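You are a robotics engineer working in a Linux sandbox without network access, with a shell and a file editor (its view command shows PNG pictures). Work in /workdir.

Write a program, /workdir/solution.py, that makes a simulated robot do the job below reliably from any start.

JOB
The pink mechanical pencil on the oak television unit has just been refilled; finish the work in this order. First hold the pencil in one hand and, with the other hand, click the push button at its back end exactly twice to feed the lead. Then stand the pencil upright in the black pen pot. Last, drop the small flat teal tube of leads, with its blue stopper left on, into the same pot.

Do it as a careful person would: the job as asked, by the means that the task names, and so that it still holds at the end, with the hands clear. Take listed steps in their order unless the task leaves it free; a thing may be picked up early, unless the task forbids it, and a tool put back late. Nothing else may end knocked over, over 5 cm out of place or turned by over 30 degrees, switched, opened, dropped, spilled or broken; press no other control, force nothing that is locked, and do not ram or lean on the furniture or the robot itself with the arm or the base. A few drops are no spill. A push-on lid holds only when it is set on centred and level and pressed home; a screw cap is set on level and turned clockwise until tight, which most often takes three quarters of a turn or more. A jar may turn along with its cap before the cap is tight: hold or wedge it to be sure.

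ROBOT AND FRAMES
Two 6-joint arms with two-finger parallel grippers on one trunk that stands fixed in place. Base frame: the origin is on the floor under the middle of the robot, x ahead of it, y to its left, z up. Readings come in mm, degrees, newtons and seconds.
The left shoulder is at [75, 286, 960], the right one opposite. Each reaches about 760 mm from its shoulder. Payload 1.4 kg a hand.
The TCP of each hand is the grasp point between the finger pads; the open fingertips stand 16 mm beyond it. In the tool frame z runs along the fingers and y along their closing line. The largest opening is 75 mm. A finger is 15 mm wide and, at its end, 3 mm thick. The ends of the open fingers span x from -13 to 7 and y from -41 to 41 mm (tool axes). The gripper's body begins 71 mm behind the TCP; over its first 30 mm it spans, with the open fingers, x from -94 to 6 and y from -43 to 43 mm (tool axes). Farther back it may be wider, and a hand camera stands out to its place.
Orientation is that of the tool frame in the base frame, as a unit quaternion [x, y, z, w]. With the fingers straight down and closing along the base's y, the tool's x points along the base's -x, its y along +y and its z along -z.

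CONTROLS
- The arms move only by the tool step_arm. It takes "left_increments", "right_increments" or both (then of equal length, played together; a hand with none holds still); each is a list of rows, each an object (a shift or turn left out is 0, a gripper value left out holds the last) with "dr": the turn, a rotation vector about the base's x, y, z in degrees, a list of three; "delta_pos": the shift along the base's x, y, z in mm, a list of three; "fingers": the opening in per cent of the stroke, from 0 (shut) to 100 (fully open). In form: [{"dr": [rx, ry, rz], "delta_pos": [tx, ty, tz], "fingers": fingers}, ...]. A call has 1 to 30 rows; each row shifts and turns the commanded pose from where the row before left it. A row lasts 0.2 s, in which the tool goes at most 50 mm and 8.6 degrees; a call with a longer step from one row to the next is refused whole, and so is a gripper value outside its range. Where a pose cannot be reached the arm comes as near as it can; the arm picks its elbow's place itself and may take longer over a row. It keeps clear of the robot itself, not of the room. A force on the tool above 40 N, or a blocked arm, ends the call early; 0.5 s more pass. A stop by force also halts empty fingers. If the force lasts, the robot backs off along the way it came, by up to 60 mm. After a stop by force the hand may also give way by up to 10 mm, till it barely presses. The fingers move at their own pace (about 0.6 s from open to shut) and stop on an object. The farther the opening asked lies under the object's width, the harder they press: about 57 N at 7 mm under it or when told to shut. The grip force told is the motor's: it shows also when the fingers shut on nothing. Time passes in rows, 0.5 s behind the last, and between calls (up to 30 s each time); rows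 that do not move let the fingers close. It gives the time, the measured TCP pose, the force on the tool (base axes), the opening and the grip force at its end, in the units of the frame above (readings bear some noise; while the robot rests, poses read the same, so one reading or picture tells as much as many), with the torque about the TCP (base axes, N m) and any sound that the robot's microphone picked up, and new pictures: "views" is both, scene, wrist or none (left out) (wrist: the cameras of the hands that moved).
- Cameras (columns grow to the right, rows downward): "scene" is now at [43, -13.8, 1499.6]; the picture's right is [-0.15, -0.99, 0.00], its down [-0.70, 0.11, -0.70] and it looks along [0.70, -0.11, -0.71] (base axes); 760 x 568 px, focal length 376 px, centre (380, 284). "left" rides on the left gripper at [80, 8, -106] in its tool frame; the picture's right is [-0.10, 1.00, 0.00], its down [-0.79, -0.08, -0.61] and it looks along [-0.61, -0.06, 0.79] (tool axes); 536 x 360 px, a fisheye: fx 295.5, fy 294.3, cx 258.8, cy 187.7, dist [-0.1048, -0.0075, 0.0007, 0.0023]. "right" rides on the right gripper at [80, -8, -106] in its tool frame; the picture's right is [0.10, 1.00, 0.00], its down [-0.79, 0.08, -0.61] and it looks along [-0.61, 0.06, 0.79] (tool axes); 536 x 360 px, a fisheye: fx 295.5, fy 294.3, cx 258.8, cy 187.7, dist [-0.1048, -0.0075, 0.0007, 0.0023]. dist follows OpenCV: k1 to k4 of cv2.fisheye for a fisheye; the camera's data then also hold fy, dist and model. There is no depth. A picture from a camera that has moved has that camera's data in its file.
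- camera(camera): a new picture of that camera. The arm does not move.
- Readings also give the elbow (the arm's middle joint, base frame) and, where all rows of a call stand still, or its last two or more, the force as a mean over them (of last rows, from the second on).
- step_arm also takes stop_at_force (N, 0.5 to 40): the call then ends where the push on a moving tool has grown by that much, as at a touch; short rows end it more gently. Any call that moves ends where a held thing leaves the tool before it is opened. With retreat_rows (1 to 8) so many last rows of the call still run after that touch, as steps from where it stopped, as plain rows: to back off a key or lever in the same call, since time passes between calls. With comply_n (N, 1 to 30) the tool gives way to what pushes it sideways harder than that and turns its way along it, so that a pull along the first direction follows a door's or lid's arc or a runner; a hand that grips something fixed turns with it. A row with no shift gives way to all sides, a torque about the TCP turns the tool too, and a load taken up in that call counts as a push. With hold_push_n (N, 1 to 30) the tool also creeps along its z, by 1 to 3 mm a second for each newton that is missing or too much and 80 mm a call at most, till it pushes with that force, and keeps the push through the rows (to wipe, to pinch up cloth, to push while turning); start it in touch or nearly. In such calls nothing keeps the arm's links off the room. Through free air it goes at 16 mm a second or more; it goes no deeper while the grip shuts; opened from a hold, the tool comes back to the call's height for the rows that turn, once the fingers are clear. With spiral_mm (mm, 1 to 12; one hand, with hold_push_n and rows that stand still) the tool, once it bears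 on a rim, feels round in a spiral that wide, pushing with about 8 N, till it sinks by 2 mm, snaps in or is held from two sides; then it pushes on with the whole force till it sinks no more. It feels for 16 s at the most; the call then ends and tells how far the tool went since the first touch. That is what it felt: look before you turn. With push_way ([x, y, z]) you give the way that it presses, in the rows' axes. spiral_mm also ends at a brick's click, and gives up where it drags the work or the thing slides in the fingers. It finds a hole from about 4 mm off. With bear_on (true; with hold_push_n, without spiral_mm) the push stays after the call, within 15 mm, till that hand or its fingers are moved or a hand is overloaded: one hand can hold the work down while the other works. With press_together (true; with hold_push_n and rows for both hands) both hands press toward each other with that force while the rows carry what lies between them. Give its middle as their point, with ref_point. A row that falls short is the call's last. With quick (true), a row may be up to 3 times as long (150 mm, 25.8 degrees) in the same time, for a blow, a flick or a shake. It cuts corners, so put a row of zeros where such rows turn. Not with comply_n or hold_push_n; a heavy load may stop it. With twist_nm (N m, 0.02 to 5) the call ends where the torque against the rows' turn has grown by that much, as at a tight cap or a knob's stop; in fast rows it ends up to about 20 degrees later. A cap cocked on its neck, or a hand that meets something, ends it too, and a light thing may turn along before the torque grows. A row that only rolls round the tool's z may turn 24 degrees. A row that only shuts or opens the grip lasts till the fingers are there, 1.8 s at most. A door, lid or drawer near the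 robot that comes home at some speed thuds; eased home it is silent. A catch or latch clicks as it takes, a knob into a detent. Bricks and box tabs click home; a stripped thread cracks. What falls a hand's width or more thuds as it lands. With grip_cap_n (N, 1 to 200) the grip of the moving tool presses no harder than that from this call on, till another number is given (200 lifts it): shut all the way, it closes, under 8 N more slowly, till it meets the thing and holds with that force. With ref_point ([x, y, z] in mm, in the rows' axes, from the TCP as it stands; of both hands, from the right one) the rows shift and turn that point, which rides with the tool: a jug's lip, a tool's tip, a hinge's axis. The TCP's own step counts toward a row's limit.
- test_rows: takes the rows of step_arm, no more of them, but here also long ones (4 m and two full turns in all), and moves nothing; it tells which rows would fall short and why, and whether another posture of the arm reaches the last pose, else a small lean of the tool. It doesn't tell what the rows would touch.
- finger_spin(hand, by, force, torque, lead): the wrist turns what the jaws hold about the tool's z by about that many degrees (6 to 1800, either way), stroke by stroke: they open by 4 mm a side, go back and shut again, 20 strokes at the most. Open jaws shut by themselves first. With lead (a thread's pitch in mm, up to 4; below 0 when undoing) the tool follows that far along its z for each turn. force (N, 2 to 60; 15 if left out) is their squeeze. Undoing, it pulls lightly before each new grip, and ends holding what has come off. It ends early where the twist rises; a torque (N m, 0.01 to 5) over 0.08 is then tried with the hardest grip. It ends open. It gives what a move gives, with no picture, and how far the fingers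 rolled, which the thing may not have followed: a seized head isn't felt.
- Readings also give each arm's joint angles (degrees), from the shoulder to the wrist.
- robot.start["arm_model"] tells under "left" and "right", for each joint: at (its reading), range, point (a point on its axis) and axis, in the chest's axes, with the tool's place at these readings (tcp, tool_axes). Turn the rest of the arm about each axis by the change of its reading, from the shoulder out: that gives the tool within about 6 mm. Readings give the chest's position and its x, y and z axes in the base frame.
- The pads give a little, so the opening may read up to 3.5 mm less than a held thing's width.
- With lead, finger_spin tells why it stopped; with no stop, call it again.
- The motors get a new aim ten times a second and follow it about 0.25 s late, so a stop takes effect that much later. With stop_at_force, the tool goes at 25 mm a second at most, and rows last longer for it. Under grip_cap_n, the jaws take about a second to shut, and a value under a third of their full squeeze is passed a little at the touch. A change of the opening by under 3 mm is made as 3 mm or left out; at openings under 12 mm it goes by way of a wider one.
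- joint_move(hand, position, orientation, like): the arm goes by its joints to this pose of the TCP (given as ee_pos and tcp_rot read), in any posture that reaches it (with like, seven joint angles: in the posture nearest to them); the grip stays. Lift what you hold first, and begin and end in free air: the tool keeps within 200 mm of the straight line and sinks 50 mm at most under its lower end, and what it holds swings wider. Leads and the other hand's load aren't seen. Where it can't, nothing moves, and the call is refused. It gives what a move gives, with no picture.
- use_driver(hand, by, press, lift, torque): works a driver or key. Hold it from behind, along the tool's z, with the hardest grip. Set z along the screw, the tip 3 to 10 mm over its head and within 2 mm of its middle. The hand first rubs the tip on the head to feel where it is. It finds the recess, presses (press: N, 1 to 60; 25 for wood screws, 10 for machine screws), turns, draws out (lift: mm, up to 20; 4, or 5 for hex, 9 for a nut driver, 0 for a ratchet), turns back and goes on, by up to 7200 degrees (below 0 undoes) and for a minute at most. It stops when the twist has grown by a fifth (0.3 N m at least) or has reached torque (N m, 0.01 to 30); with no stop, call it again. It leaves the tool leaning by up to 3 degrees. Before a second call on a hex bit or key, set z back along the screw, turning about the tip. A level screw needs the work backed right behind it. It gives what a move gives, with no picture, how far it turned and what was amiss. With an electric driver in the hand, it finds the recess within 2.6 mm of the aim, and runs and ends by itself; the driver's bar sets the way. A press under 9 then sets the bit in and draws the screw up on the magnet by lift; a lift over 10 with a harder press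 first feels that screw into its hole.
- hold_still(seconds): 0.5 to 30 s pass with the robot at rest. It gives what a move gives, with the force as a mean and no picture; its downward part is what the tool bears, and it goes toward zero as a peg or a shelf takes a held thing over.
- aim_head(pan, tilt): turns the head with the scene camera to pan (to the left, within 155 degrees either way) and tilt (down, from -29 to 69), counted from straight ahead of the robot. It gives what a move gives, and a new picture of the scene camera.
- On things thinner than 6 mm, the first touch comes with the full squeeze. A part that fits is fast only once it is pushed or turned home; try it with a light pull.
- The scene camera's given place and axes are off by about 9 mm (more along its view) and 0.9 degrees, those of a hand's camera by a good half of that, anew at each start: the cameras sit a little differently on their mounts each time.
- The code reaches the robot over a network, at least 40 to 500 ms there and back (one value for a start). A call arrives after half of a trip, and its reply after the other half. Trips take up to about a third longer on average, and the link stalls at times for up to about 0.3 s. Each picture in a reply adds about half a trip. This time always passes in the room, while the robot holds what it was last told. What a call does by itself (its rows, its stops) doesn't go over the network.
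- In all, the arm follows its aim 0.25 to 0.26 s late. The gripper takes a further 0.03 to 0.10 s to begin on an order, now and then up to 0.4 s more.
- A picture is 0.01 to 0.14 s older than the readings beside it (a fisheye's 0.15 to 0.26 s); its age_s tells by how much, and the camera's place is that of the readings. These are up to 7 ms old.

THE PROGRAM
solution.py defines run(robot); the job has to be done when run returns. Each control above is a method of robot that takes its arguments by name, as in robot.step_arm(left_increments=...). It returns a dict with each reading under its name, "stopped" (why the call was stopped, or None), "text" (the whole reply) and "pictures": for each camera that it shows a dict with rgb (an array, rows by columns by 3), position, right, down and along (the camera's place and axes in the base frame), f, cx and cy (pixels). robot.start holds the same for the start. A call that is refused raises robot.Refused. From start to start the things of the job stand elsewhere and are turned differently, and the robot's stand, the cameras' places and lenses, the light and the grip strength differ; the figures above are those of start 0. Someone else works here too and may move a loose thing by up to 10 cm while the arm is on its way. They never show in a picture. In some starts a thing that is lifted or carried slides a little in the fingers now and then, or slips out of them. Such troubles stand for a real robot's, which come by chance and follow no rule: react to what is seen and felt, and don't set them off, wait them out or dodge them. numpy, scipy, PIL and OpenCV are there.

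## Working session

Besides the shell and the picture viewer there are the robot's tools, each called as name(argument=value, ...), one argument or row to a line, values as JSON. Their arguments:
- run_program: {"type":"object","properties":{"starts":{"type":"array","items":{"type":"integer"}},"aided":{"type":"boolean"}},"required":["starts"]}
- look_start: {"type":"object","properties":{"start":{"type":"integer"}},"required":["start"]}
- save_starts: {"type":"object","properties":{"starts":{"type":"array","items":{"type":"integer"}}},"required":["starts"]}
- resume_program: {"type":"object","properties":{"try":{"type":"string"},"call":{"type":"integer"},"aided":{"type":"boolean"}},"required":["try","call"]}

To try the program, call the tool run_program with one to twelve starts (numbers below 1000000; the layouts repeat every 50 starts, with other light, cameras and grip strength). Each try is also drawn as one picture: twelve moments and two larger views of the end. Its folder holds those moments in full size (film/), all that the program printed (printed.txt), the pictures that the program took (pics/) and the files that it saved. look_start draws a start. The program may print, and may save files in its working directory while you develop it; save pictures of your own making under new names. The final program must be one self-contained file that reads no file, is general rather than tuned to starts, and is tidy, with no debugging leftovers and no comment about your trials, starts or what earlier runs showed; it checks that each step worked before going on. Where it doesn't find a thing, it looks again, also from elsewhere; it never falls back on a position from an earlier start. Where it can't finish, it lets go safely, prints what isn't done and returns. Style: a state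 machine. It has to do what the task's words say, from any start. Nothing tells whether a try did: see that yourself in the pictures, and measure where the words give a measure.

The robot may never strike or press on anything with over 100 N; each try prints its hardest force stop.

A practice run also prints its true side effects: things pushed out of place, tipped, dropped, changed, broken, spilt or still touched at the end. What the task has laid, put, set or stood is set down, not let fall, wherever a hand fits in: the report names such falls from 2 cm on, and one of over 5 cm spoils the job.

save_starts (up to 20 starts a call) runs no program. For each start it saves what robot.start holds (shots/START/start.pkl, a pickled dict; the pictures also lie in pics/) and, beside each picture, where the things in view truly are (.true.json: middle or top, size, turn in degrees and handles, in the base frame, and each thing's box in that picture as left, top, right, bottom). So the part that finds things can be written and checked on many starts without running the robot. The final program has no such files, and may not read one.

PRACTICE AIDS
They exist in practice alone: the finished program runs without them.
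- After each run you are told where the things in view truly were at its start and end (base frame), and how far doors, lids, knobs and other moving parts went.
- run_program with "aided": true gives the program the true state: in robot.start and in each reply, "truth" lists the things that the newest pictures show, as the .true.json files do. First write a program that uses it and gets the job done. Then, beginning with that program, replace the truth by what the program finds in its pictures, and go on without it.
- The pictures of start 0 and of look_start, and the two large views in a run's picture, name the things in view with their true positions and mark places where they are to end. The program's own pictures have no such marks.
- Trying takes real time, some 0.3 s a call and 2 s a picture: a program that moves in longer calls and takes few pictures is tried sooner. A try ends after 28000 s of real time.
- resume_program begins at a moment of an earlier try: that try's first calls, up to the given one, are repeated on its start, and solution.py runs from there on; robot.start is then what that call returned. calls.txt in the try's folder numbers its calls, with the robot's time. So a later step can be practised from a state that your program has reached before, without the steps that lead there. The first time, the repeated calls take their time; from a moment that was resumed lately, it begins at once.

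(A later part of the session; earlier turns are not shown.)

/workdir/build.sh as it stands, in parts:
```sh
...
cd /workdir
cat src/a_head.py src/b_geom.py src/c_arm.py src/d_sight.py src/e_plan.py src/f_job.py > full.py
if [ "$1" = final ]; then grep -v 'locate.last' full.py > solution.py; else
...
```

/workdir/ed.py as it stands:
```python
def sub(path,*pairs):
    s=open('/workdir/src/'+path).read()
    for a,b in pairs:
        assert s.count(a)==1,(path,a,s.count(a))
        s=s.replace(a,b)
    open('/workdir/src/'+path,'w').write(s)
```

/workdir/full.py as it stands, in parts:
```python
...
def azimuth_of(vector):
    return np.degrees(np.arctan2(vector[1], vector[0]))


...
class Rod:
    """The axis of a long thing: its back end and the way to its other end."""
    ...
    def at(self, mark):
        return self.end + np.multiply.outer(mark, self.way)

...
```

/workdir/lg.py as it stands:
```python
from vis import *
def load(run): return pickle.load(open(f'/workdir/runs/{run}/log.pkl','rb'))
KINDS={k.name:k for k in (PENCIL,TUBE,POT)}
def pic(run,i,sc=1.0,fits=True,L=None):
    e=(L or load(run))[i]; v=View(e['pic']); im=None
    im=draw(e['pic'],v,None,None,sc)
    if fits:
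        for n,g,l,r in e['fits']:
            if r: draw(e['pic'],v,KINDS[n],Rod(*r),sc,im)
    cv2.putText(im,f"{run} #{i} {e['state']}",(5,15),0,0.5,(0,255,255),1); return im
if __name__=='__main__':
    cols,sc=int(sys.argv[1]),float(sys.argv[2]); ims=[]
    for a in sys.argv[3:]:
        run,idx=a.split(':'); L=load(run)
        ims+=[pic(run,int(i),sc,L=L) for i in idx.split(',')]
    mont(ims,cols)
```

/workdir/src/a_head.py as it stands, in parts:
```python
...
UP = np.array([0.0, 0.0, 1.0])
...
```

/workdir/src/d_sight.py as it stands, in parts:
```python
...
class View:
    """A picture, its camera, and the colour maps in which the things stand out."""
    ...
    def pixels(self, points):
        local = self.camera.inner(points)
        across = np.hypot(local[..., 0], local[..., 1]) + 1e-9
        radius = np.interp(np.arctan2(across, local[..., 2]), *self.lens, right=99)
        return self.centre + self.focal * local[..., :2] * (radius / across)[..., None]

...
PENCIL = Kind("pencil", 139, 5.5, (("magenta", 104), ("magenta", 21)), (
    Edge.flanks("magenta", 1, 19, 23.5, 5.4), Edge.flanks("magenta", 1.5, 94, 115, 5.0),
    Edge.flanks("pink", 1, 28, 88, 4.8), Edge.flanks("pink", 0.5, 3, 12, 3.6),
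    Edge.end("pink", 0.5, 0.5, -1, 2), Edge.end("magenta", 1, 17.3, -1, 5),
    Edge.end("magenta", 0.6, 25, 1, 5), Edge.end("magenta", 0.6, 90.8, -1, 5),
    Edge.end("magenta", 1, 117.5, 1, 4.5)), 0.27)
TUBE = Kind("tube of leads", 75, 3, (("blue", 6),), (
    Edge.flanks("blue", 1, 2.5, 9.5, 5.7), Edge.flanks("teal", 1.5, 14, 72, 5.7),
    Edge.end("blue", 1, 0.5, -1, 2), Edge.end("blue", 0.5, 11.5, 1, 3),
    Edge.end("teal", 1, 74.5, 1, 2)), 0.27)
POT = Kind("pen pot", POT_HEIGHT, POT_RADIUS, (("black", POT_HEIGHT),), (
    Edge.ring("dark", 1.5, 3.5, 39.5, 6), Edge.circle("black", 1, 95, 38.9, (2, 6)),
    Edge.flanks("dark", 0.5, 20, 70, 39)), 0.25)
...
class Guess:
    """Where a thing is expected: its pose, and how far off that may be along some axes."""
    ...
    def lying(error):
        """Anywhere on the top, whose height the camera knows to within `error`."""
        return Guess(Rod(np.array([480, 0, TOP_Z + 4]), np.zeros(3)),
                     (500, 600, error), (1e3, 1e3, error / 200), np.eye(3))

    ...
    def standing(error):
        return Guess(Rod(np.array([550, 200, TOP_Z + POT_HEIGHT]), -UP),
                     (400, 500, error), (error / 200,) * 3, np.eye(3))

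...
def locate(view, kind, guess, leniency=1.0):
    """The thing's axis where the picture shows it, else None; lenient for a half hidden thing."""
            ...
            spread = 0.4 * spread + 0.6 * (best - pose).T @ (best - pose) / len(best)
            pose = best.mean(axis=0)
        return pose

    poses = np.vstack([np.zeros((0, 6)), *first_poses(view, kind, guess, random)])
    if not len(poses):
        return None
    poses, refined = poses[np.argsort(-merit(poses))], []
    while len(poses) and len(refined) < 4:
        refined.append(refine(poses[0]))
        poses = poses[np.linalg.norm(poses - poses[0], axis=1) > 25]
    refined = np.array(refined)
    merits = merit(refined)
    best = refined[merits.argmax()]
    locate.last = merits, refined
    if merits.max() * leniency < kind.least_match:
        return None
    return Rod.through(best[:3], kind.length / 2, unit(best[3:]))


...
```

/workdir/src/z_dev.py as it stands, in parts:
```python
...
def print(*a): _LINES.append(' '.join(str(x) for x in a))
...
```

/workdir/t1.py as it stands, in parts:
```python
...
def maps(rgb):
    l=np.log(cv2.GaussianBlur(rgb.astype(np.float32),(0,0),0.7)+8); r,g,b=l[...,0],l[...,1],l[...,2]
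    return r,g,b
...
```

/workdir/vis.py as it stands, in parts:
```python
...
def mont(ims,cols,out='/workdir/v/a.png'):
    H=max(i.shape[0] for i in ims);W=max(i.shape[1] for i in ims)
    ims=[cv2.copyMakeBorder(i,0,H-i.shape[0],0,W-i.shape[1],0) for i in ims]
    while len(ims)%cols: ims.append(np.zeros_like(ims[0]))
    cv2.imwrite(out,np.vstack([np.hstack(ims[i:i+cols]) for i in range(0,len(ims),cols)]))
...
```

View /workdir/v/a.png

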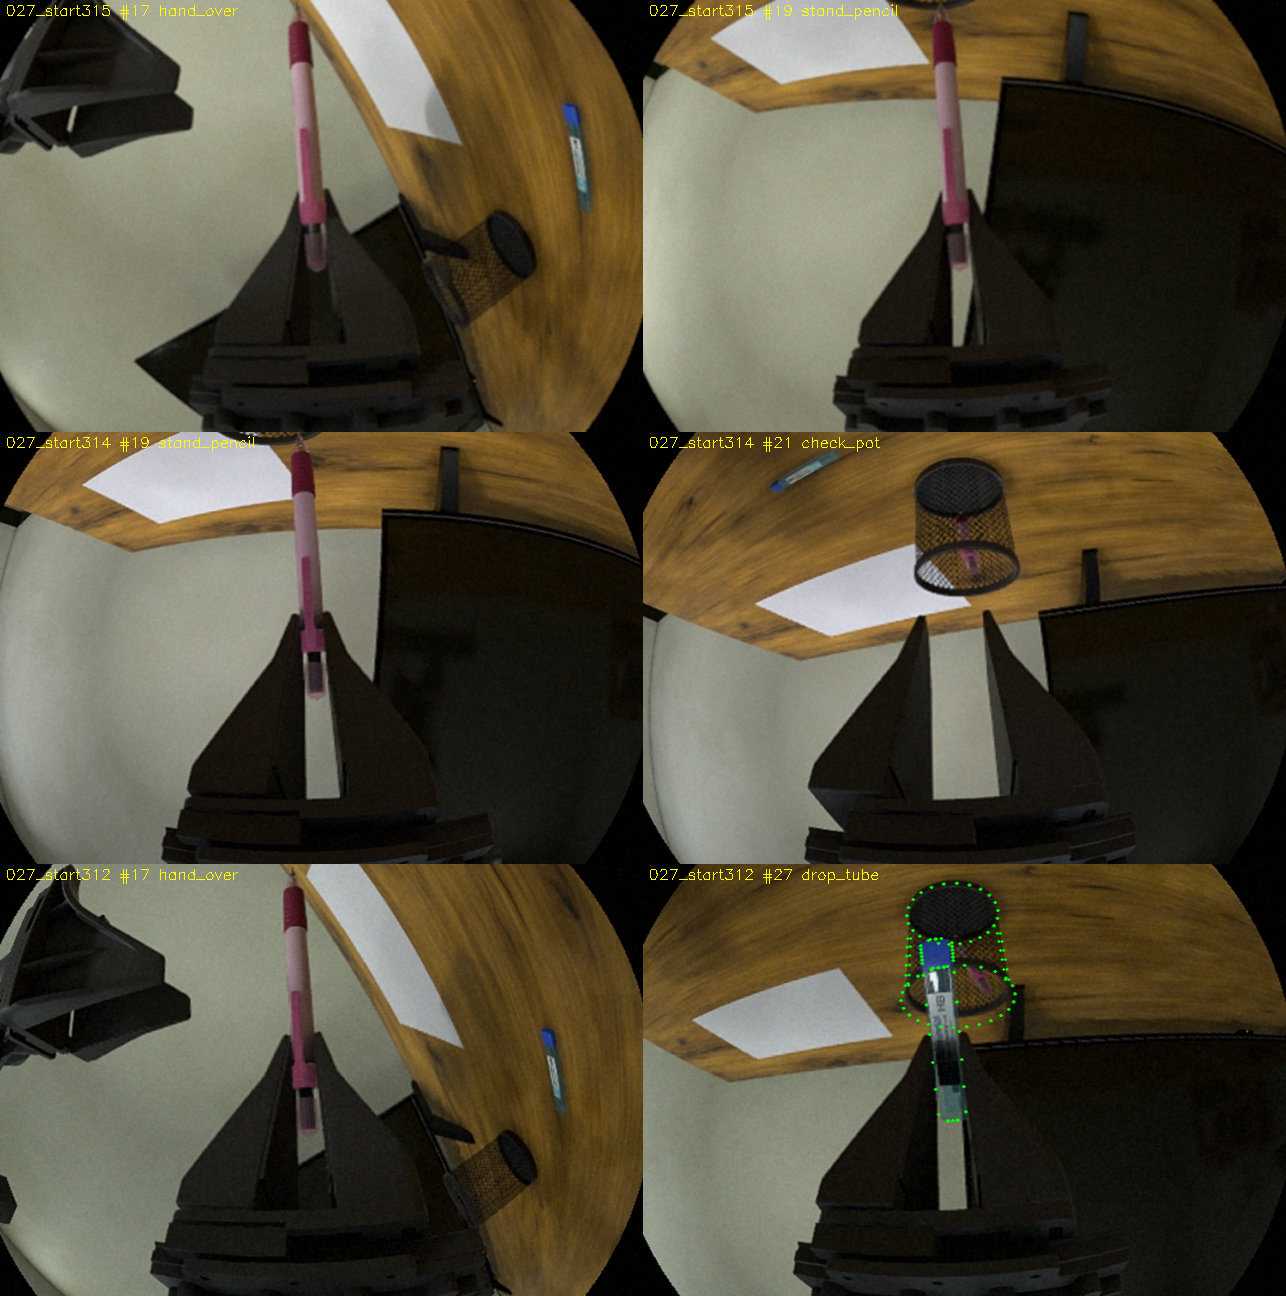

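```bash
cd /workdir; cat vis.py | head -20; nproc; cat > t12.py <<'P'
# re-run logged fits with other seeds; report where the search missed a better optimum
from lg import *
import glob,os,multiprocessing as mp
cv2.setNumThreads(1)
_rng=np.random.default_rng
def one(run):
    out=[]
    for i,e in enumerate(load(run)):
        v=View(e['pic'])
        for n,g,l,r in e['fits']:
            k=KINDS[n]; gs=Guess(Rod(g[0],g[1]),g[2],g[3],g[4]); res=[]
            for seed in range(3):
                np.random.default_rng=lambda s,seed=seed:_rng(seed)
                t0=time.time(); locate(v,k,gs,l); m,p=locate.last; res.append((m.max(),p[m.argmax()][:3],time.time()-t0))
            out.append((run,i,e['state'],e['cam'],n,res))
    return out
if __name__=='__main__':
    runs=[os.path.basename(d) for a in sys.argv[1:] for d in sorted(glob.glob(f'/workdir/runs/{a}*')) if os.path.exists(d+'/log.pkl') and '027_start316' not in d]
    R=[x for o in mp.Pool(4).map(one,runs) for x in o]
    pickle.dump(R,open('t12.pkl','wb'))
    print(len(R),'fits; mean time',np.mean([r[5][0][2] for r in R]))
    for run,i,st,cam,n,res in R:
        m=np.array([r[0] for r in res]); P=np.array([r[1] for r in res]); d=np.linalg.norm(P-P[m.argmax()],axis=1)
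        if d.max()>6: print(run,i,st,cam,n,np.round(m*100).astype(int),np.round(d))
P
time OMP_NUM_THREADS=1 python3 t12.py 023 027
```

```text
import pickle,time,sys
exec(''.join(open(f'/workdir/src/{n}.py').read() for n in ('a_head','b_geom','c_arm','d_sight')))
np.set_printoptions(precision=2,suppress=True,linewidth=200)
def draw(p,view,kind,rod,sc=2,im=None):
    if im is None: im=cv2.resize(cv2.cvtColor(p['rgb'],cv2.COLOR_RGB2BGR),None,fx=sc,fy=sc,interpolation=cv2.INTER_CUBIC)
    if rod is None: return im
    s=unit(np.cross(rod.way,view.camera.place-rod.end)); F=np.array([rod.way,s,np.cross(s,rod.way)])
    for e in kind.edges:
        pts=(e.inside+e.outside)/2 if kind is not POT or e.colour=='black' else e.inside
        for u in view.pixels(rod.end+pts@F): cv2.circle(im,tuple(np.round(((u+0.5)*sc-0.5)*8).astype(int).tolist()),7,(0,255,0),-1,cv2.LINE_AA,3)
    return im
def mont(ims,cols,out='/workdir/v/a.png'):
    H=max(i.shape[0] for i in ims);W=max(i.shape[1] for i in ims)
    ims=[cv2.copyMakeBorder(i,0,H-i.shape[0],0,W-i.shape[1],0) for i in ims]
    while len(ims)%cols: ims.append(np.zeros_like(ims[0]))
    cv2.imwrite(out,np.vstack([np.hstack(ims[i:i+cols]) for i in range(0,len(ims),cols)]))
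def crop(im,view,pts,sc,size=(480,480)):
    c=view.pixels(np.array(pts,float)).mean(0)*sc
    return cv2.getRectSubPix(im,size,tuple(map(float,c)))
2
511 fits; mean time 0.8748832579461563
023_start314 34 drop_tube left pen pot [29 29 29] [11.  0.  0.]
027_start312 27 drop_tube left pen pot [38 53 53] [25.  0.  0.]
real	6m7.340s
user	11m18.108s
sys	0m7.160s
```

```bash
cd /workdir; grep -rh '^taken' runs/*/printed.txt | sed -E 's/[0-9]+(\.[0-9]+)?/N/g' | sort | uniq -c | sort -rn | head; grep -rhE '^(left|right) joints' runs/*/printed.txt | cut -c1-300 | head -5; sed -n '/== survey t=169/,/== drop_tube/p' runs/027_start314/log.txt | cut -c1-170; grep -n '18[0-9]\.[0-9] s\|17[6-9]\.[0-9] s' runs/027_start314/calls.txt; head -c 600 runs/027_start314/calls.txt; ls runs/027_start314
```

```text
left joints allow a turn about the tool's z of: [90.0, -160.0]
right joints allow a turn about the tool's z of: [190.0, -50.0]
right joints allow a turn about the tool's z of: [190.0, -50.0]
right joints allow a turn about the tool's z of: [190.0, -50.0]
right joints allow a turn about the tool's z of: [190.0, -50.0]
== survey t=169.7 clicks 2
  swing left at [412.9 501.7 867.2] trail [-1.8  3.1 -3.4] gap 21.8 q [-30  24 101  34  90   1]
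    see#22 scene pen pot [45 12 11  9] end [581.  171.8 805. ] way [   1    1 -100] err [-13.7   1.1  -2.9]
    see#22 scene tube of leads [49 26 26 25] end [486.9  27.1 713.1] way [  0 100   0] err [-12.9   2.6   0. ]
== choose t=176.1 clicks 2
== fetch t=176.1 clicks 2
  find_grasp -> {'mark': 35, 'facing': 1, 'yaw': 0, 'tilt': 0, 'roll': 0}
  swing left at [424.1 506.1 923.3] trail [-3.   2.   4.9] gap 27.8 q [-29  17 100  34  90   1]
Setback: the left arm did not get where it was sent.
== recover t=185.9 clicks 2
  set_fingers left at [501.2  43.4 886.7] trail [0.  0.1 0. ] gap 27.8 q [ 34  61  33  78  89 -56]
  slide left at [499.1  46.5 907.8] trail [ 0.7 -0.   2.2] gap 27.8 q [ 34  65  21  87  89 -57]
  set_fingers right at [ 289.8 -432.1  979.9] trail [ 0.2 -3.1 -1.1] gap 35.5 q [-30  -6 109  62  90   0]
  slide right at [ 282.1 -427.1 1004.9] trail [ 0.9 -3.2  3.7] gap 35.5 q [-30  -7 105  68  90   0]
== survey t=193.0 clicks 2
  swing left at [410.1 505.6 861.4] trail [ 1.  -0.5  5. ] gap 27.8 q [-30  26 100  35  90  -1]
  swing right at [ 289.9 -433.3  971.3] trail [ 1.  -2.4 -1.9] gap 35.5 q [-30  -5 110  61  90   0]
    see#23 scene pen pot [45 12 12 11] end [580.9 171.8 805.1] way [   1    1 -100] err [-13.8   1.1  -2.9]
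    see#23 scene tube of leads [49 26 25 25] end [486.7  27.1 713.2] way [  1 100   0] err [-12.9   2.6   0.1]
== choose t=202.4 clicks 2
== fetch t=202.4 clicks 2
  find_grasp -> {'mark': 35, 'facing': 1, 'yaw': 0, 'tilt': 0, 'roll': 0}
  swing left at [417.6 510.9 912.8] trail [ 1.4 -1.4  5.7] gap 27.8 q [-31  18 101  34  89  -1]
  swing left at [498.9  47.8 885. ] trail [-0.1 -1.6 -3. ] gap 27.8 q [ 34  60  36  76  90 -56]
  swing left at [486.9  55.5 818.6] trail [-1.9 -0.2 -7.3] gap 27.8 q [ 34  67  37  76  90 -57]
    see#24 left tube of leads [86 50 47 47] end [499.3  34.7 714. ] way [ -1 100   0] err [-1.1 10.2  1.2] tool [-20.7  12.9 104.6] [100  -2   0]
  slide left at [497.3  73.3 750.6] trail [ 0.4  2.  -6.3] gap 27.8 q [ 32  71  45  64  90 -58]
    see#25 left tube of leads [87 87 48 47] end [502.6  35.1 716. ] way [ -2 100   1] err [ 1.9 10.6  3.5] tool [-38.3   5.3  34.4] [100  -1  -1]
  slide left at [501.5  72.9 740.6] trail [ 1.6  1.1 -4.9] gap 27.8 q [ 31  73  43  63  90 -57]
  push left at [501.5  73.2 735.7] trail [ 1.6  0.8 -4. ] gap 27.8 q [ 31  74  43  63  90 -57]
  push left at [501.2  73.7 731.5] trail [ 1.9  0.3 -3.8] gap 27.8 q [ 31  74  43  63  90 -57]
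  push left at [502.6  73.6 728.1] trail [ 0.5  0.4 -4.4] gap 27.8 q [ 31  75  43  62  90 -58]
  push left at [503.   73.1 726.8] trail [ 0.1  0.9 -7.1] gap 27.8 q [ 31  75  43  62  90 -58]
  push left at [503.1  73.  726.7] trail [ -0.   1. -11.] gap 27.8 q [ 31  75  43  62  90 -58]
  push left at [503.1  73.  726.5] trail [ -0.    1.  -14.8] gap 27.8 q [ 31  75  43  62  90 -58]
    see#26 left tube of leads [78 78 78 78] end [503.5  36.4 717.8] way [ -2 100   5] err [ 2.8 11.8  6.8] tool [-36.6  -0.3   8.8] [100   0  -5]
  push left at [501.5  73.4 726.2] trail [  1.6   0.6 -17.5] gap 19.0 q [ 31  75  42  63  90 -57]
  set_fingers left at [499.8  73.7 726.1] trail [  3.3   0.3 -17.4] gap 10.9 q [ 31  76  42  64  90 -57]
  slide left at [498.2  74.4 745.4] trail [ 4.6 -1.1  9.9] gap 10.9 q [ 31  74  41  67  90 -57]
  swing left at [515.2  64.6 793.1] trail [ 2.4 -0.4  5.3] gap 10.9 q [ 31  69  39  68  90 -57]
    see#27 left tube of leads [64 64 64 64] end [518.1  27.4 787.8] way [ -3 100  -6] err [ 3.  11.8  4.5] tool [-37.    1.6   7. ] [100   0   2]
== choose t=235.9 clicks 2
== drop_tube t=235.9 clicks 2
83:83 176.1 s aim_head
84:84 176.5 s camera
85:85 179.6 s step_arm
86:86 185.9 s step_arm
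87:87 187.4 s step_arm
88:88 189.5 s step_arm
1 4.7 s step_arm
2 8.5 s step_arm
3 9.8 s aim_head
4 10.1 s camera
5 18.0 s step_arm
6 18.2 s camera
7 22.1 s step_arm
8 22.2 s camera
9 24.9 s step_arm
10 26.6 s step_arm
11 27.8 s step_arm
12 29.1 s step_arm
13 30.4 s step_arm
14 31.7 s step_arm
15 33.0 s step_arm
16 34.3 s step_arm
17 34.4 s camera
18 36.2 s step_arm
19 37.9 s step_arm
20 40.1 s step_arm
21 42.2 s step_arm
22 42.6 s camera
23 49.3 s step_arm
24 49.5 s camera
25 56.0 s step_arm
26 56.2 s camera
27 60.1 s step_arm
28 60.3 s camera
29 62.7 s step_arm
30 64.4 s step_arm
31 64.5 s camera
32 68.1 s step_arm
33 69.8 s step_arm
34 calls.txt
film
film.png
log.pkl
log.txt
pics
printed.txt
solution.py
```

```bash
cd /workdir; cat > t13.py <<'P'
# scene views of the runs: true scores and the best scores with the thing painted out
from lg import *
import glob,os,multiprocessing as mp
cv2.setNumThreads(1)
def one(run):
    e=next(e for e in load(run) if e['cam']=='scene'); v=View(e['pic']); out=[run]
    for k in (PENCIL,TUBE):
        r=locate(v,k,Guess.lying(3),3); m=locate.last[0].max()
        w=View(e['pic']); mask=np.zeros(w.maps['pink'].shape,np.uint8)
        px=w.pixels(r.at(np.array([-5.,k.length+5]))).astype(int); cv2.line(mask,tuple(px[0].tolist()),tuple(px[1].tolist()),1,16)
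        for n in w.maps: w.maps[n][mask>0]=0
        locate.last=(np.zeros(1),None); r2=locate(w,k,Guess.lying(3),30); 
        out.append(f'{k.name[:4]} {m*100:.0f} az{azimuth_of(r.way):.0f} / {locate.last[0].max()*100:.0f}')
    return out
if __name__=='__main__':
    runs={}
    for a in sys.argv[1:]:
        for d in sorted(glob.glob(f'/workdir/runs/{a}*')):
            if os.path.exists(d+'/log.pkl'): runs[d.split('_')[-1]]=os.path.basename(d)
    for i,o in enumerate(mp.Pool(2).map(one,list(runs.values()))): print(*o,end='\n' if i%2 else '  ||  ')
P
time OMP_NUM_THREADS=1 python3 t13.py 011 012 013 016 017 023 027
```

```text
011_start0 penc 39 az91 / 15 tube 48 az89 / 0  ||  012_start1 penc 54 az90 / 11 tube 54 az89 / 0
012_start2 penc 46 az91 / 0 tube 56 az91 / 0  ||  012_start4 penc 50 az91 / 13 tube 53 az89 / 0
012_start5 penc 33 az89 / 15 tube 43 az89 / 0  ||  017_start6 penc 30 az91 / 18 tube 36 az90 / 0
013_start8 penc 46 az89 / 16 tube 48 az88 / 0  ||  016_start17 penc 49 az90 / 12 tube 53 az89 / 0
013_start19 penc 28 az90 / 0 tube 39 az88 / 0  ||  016_start20 penc 41 az90 / 19 tube 45 az89 / 0
016_start24 penc 47 az91 / 12 tube 49 az90 / 0  ||  016_start31 penc 37 az90 / 19 tube 46 az90 / 0
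017_start40 penc 54 az90 / 14 tube 54 az89 / 0  ||  016_start41 penc 33 az90 / 0 tube 38 az90 / 0
016_start44 penc 27 az91 / 0 tube 37 az89 / 0  ||  017_start104 penc 18 az92 / 10 tube 30 az91 / 0
017_start119 penc 26 az90 / 0 tube 43 az89 / 0  ||  017_start133 penc 36 az90 / 19 tube 44 az88 / 0
017_start137 penc 25 az91 / 13 tube 37 az89 / 0  ||  023_start307 penc 40 az90 / 10 tube 36 az89 / 0
023_start309 penc 29 az91 / 15 tube 40 az90 / 0  ||  023_start310 penc 25 az89 / 0 tube 36 az88 / 0
023_start311 penc 39 az90 / 18 tube 59 az89 / 0  ||  027_start312 penc 48 az91 / 15 tube 56 az90 / 0
027_start313 penc 32 az90 / 12 tube 43 az89 / 0  ||  027_start314 penc 41 az91 / 11 tube 48 az90 / 0
027_start315 penc 46 az91 / 12 tube 46 az91 / 0  ||  027_start316 penc 35 az90 / 13 tube 32 az88 / 0
027_start318 penc 38 az90 / 19 tube 31 az89 / 0  ||  
real	0m15.858s
user	0m27.521s
sys	0m0.626s
```

```bash
cd /workdir; cat > t14.py <<'P'
from lg import *
import glob,os
ims=[]
for run in '017_start104 017_start137 023_start310 017_start119 016_start44 013_start19 012_start1 017_start40 027_start312 027_start316'.split():
    e=next(e for e in load(run) if e['cam']=='scene'); v=View(e['pic'])
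    r=locate(v,PENCIL,Guess.lying(3),3); m=locate.last[0].max()
    sm=cv2.GaussianBlur(e['pic']['rgb'].astype(np.float32),(0,0),0.7); R,G,B=np.log(sm+8).transpose(2,0,1); M=R+B-2*G; wood=v.maps['wood']>0
    def at(a,mk): p=np.round(v.pixels(r.at(np.array(mk,float)))).astype(int); return a[p[:,1],p[:,0]].mean()
    print(run,f'{m*100:.0f} wood R{np.median(R[wood]):.2f} r-g {np.median((R-G)[wood]):.2f} r-b {np.median((R-B)[wood]):.2f} M {np.median(M[wood]):.2f} | grip M {at(M,[98,104,110]):.2f} rg {at(R-G,[98,104,110]):.2f} collar M {at(M,[20,22]):.2f} barrel M {at(M,[65,75,85]):.2f} rg {at(R-G,[65,75,85]):.2f}')
    c=v.pixels(r.at(90)); ims.append(cv2.resize(cv2.cvtColor(cv2.getRectSubPix(e['pic']['rgb'],(130,44),(float(c[0]-20),float(c[1]))),cv2.COLOR_RGB2BGR),None,fx=4,fy=4,interpolation=cv2.INTER_NEAREST))
mont(ims,2)
P
python3 t14.py
```

```text
017_start104 18 wood R4.37 r-g 0.29 r-b 1.08 M -0.49 | grip M 0.61 rg 0.65 collar M 0.39 barrel M 0.20 rg 0.19
017_start137 25 wood R4.44 r-g 0.28 r-b 1.09 M -0.52 | grip M 0.72 rg 0.69 collar M 0.45 barrel M 0.15 rg 0.19
023_start310 25 wood R4.40 r-g 0.28 r-b 1.02 M -0.46 | grip M 0.70 rg 0.66 collar M 0.52 barrel M 0.20 rg 0.16
017_start119 26 wood R4.52 r-g 0.30 r-b 1.04 M -0.45 | grip M 0.75 rg 0.71 collar M 0.50 barrel M 0.20 rg 0.18
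016_start44 27 wood R4.54 r-g 0.31 r-b 1.00 M -0.39 | grip M 0.71 rg 0.72 collar M 0.53 barrel M 0.23 rg 0.20
013_start19 28 wood R4.46 r-g 0.29 r-b 1.01 M -0.44 | grip M 0.79 rg 0.70 collar M 0.51 barrel M 0.22 rg 0.18
012_start1 54 wood R4.44 r-g 0.33 r-b 1.13 M -0.47 | grip M 0.99 rg 0.81 collar M 0.72 barrel M 0.24 rg 0.22
017_start40 54 wood R4.46 r-g 0.33 r-b 1.11 M -0.45 | grip M 1.04 rg 0.81 collar M 0.65 barrel M 0.25 rg 0.21
027_start312 48 wood R4.35 r-g 0.30 r-b 1.10 M -0.49 | grip M 0.90 rg 0.70 collar M 0.58 barrel M 0.21 rg 0.16
027_start316 35 wood R4.50 r-g 0.34 r-b 1.10 M -0.42 | grip M 0.83 rg 0.76 collar M 0.57 barrel M 0.24 rg 0.24
```

View /workdir/v/a.png

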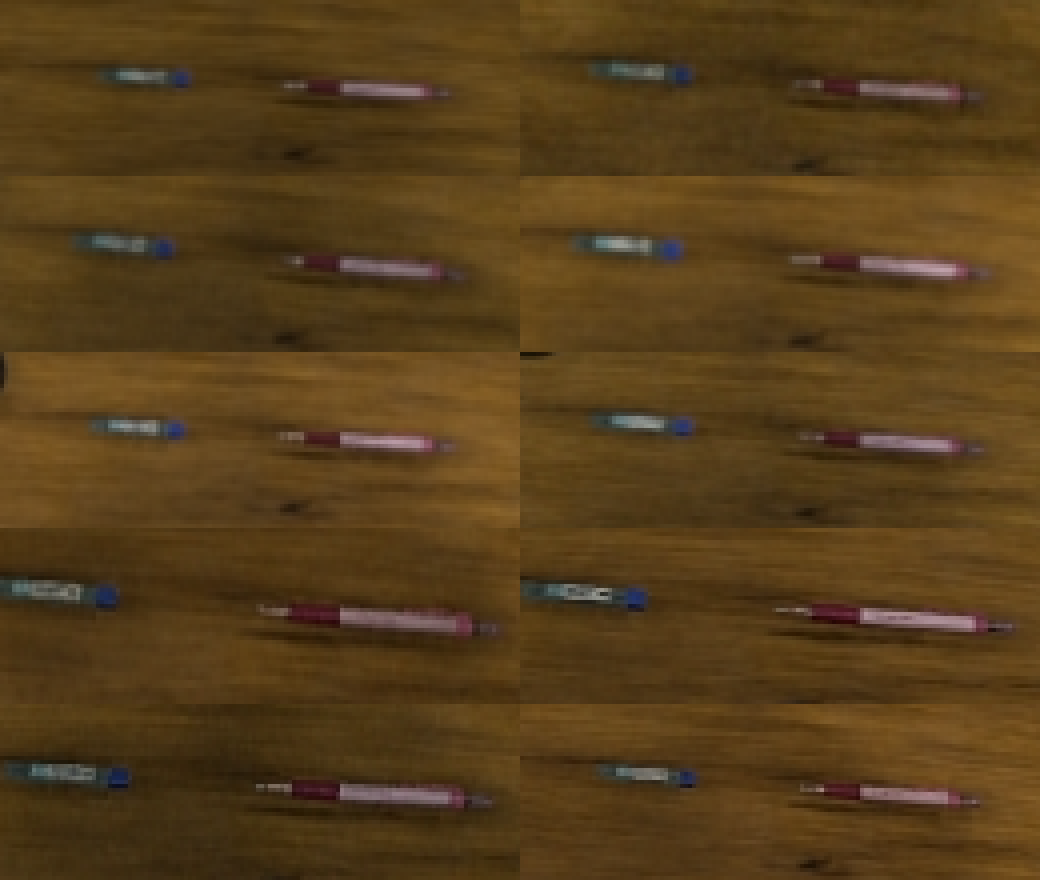

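```bash
cd /workdir; sed -i "s|/ {locate.last\[0\].max()\*100:.0f}')|/ {locate.last[0].max()*100:.0f}'+(f'@{np.round(r2.end[:2]).astype(int)}' if r2 else '')+f' px{k.radius*v.focal[0]/np.linalg.norm(r.end-v.camera.place):.1f}')|" t13.py; OMP_NUM_THREADS=1 python3 t13.py 016 017 023 | sed 's/_start//g'
```

```text
01617 penc 49 az90 / 12@[310  17] px2.0 tube 53 az89 / 0 px1.1  ||  01620 penc 41 az90 / 19@[955 919] px2.2 tube 45 az89 / 0 px1.2
01624 penc 47 az91 / 12@[871 777] px2.2 tube 49 az90 / 0 px1.2  ||  01631 penc 37 az90 / 19@[943 758] px2.0 tube 46 az90 / 0 px1.1
01740 penc 54 az90 / 14@[908 826] px2.3 tube 54 az89 / 0 px1.3  ||  01641 penc 33 az90 / 0 px1.8 tube 38 az90 / 0 px1.0
01644 penc 27 az91 / 0 px1.7 tube 37 az89 / 0 px1.0  ||  0176 penc 30 az91 / 18@[940 855] px1.9 tube 36 az90 / 0 px1.1
017104 penc 18 az92 / 10@[939 958] px1.7 tube 30 az91 / 0 px0.9  ||  017119 penc 26 az90 / 0 px2.0 tube 43 az89 / 0 px1.1
017133 penc 36 az90 / 19@[906 803] px2.1 tube 44 az88 / 0 px1.2  ||  017137 penc 25 az91 / 13@[848 891] px1.8 tube 37 az89 / 0 px1.0
023307 penc 40 az90 / 10@[899 823] px1.7 tube 36 az89 / 0 px1.0  ||  023309 penc 29 az91 / 15@[874 827] px1.8 tube 40 az90 / 0 px1.0
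023310 penc 25 az89 / 0 px1.9 tube 36 az88 / 0 px1.0  ||  023311 penc 39 az90 / 18@[904 810] px2.2 tube 59 az89 / 0 px1.3
023312 penc 47 az91 / 18@[902 876] px2.3 tube 57 az90 / 0 px1.2  ||  023313 penc 32 az90 / 12@[836 884] px1.8 tube 44 az89 / 0 px1.0
023314 penc 41 az91 / 11@[855 827] px2.3 tube 48 az90 / 0 px1.3  ||  023315 penc 44 az92 / 22@[827 813] px2.2 tube 49 az90 / 0 px1.3
```

```bash
cd /workdir; python3 - <<'P'
from ed import sub
sub('d_sight.py',("(500, 600, error), (1e3","(200, 220, error), (1e3"),
("len(refined) < 4:","len(refined) < 6:"),("axis=1) > 25]","axis=1) > 15]"),
("""    if merits.max() * leniency < kind.least_match:
        return None
""","""    radius_in_pixels = kind.radius * view.focal[0] / np.linalg.norm(best[:3] - view.camera.place)
    if merits.max() * leniency < kind.least_match * np.clip(radius_in_pixels / 3.3, 0.5, 1):
        return None
"""))
P
cat > t15.py <<'P'
# is the pot measurable in the overlook pictures?
from lg import *
import glob,os,multiprocessing as mp
cv2.setNumThreads(1)
def one(run):
    L=load(run); out=[]
    for i,e in enumerate(L):
        if e['state']=='fetch' and L[i-1]['state']!='fetch' and e['fits'] and e['fits'][0][3] and 'pen pot' in e['truth']:
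            n,g,l,r=e['fits'][0]; v=View(e['pic']); k=KINDS[n]
            thing=np.array(e['truth']['lead tube' if k is TUBE else 'mechanical pencil']['centre'],float); pot=np.array(e['truth']['pen pot']['centre'],float)+49*UP
            off=Rod(*r).at(39.5 if k is TUBE else 78)-thing
            s=locate(v,POT,Guess.standing(12),3); m=locate.last[0].max()
            out.append(f"{run[-6:]}#{i} {n[:4]} d{np.round((pot-thing)[:2]).astype(int)} {m*100:.0f} "+(str(np.round(s.end-off-pot).astype(int)) if s else ''))
    return out
if __name__=='__main__':
    runs=[os.path.basename(d) for a in sys.argv[1:] for d in sorted(glob.glob(f'/workdir/runs/{a}*')) if os.path.exists(d+'/log.pkl')]
    for o in mp.Pool(2).map(one,runs): print(' | '.join(o))
P
OMP_NUM_THREADS=1 python3 t15.py 016 017 023
```

```text
tart17#1 penc d[ 51 266] 29 [-308 -251    2] | tart17#21 tube d[52 91] 56 [-5  3 -5] | tart17#26 tube d[165  96] 27 [-356  -85   13]
tart20#1 penc d[132 400] 19 [-384 -447    2] | tart20#21 tube d[132 225] 25 [16  1  0]
tart24#1 penc d[ 85 223] 29 [-324 -258   12] | tart24#23 tube d[86 48] 38 [1 3 0]
tart31#1 penc d[ 69 316] 25 [-319 -320    8] | tart31#20 tube d[ 70 143] 20 [-492  431    6] | tart31#25 tube d[200 153] 19 [ -49 -190    3]
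tart40#1 penc d[153 325] 29 [-421 -332  -10] | tart40#3 penc d[153 325] 29 [-419 -333   -8] | tart40#5 penc d[153 325] 29 [-420 -333   -8] | tart40#7 penc d[153 325] 29 [-420 -332   -9] | tart40#9 penc d[153 325] 29 [-421 -333  -10] | tart40#11 penc d[153 325] 29 [-422 -332  -10] | tart40#13 penc d[153 325] 29 [-422 -331  -11]
tart41#1 penc d[ 19 300] 22 [-249 -286   12] | tart41#21 tube d[ 20 125] 25 [-251 -124   25]
tart44#2 penc d[ 42 327] 23 [-289 -365   -5] | tart44#22 tube d[ 42 152] 29 [-299 -147    6]
start6#1 penc d[ 87 262] 22 [-325 -291    5] | start6#23 tube d[89 87] 44 [-6  1  4]
art104#2 penc d[132 347] 17 [256  -5   7] | art104#22 tube d[132 172] 31 [5 2 3]
art119#2 penc d[ 95 270] 18 [-348 -327    5] | art119#23 tube d[95 95] 36 [-1  3  0]
art133#1 penc d[109 211] 27 [8 6 0] | art133#21 tube d[110  36] 61 [-2  6  0]
art137#2 penc d[ 27 336] 18 [ -56 -432    1] | art137#5 penc d[ 27 336] 18 [  72 -383    2] | art137#8 penc d[ 27 336] 29 [-16   8 -16] | art137#11 penc d[ 27 336] 19 [  38 -219   -2] | art137#31 tube d[ 35 159] 22 [-237 -182   25]
tart40#1 penc d[153 325] 29 [-420 -332  -11] | tart40#23 tube d[153 150] 48 [-1 -1  0]
start6#1 penc d[ 87 262] 22 [-332 -287   -1] | start6#21 tube d[87 87] 56 [-2  2  3] | start6#26 tube d[209 139] 26 [-393 -130    3]
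art307#1 penc d[ 94 392] 15 [-161 -308    1] | art307#26 tube d[ 96 217] 18 [-142  -18    4]
art309#1 penc d[101 376] 18 [-369 -343   -1] | art309#21 tube d[102 201] 23 [-334 -233   17]
art310#2 penc d[ 60 317] 22 [-284 -337   20] | art310#22 tube d[ 64 141] 20 [-288 -148   36]
art311#1 penc d[138 373] 26 [-365 -363   24] | art311#22 tube d[138 198] 20 [-154  -21  -18]
art312#1 penc d[104 339] 17 [-350 -361   -1] | art312#22 tube d[103 185] 19 [-155  -33   13]
art313#1 penc d[ 63 364] 19 [  -1 -243   -2] | art313#22 tube d[ 69 188] 19 [-318 -239   12]
art314#1 penc d[ 95 282] 24 [-325 -280   22] | art314#23 tube d[ 98 106] 23 [-323 -107   14] | art314#28 tube d[177 181] 32 [-364 -141   -9]
art315#1 penc d[120 306] 16 [348  98   5] | art315#22 tube d[216 110] 22 [-425  -84   22]
```

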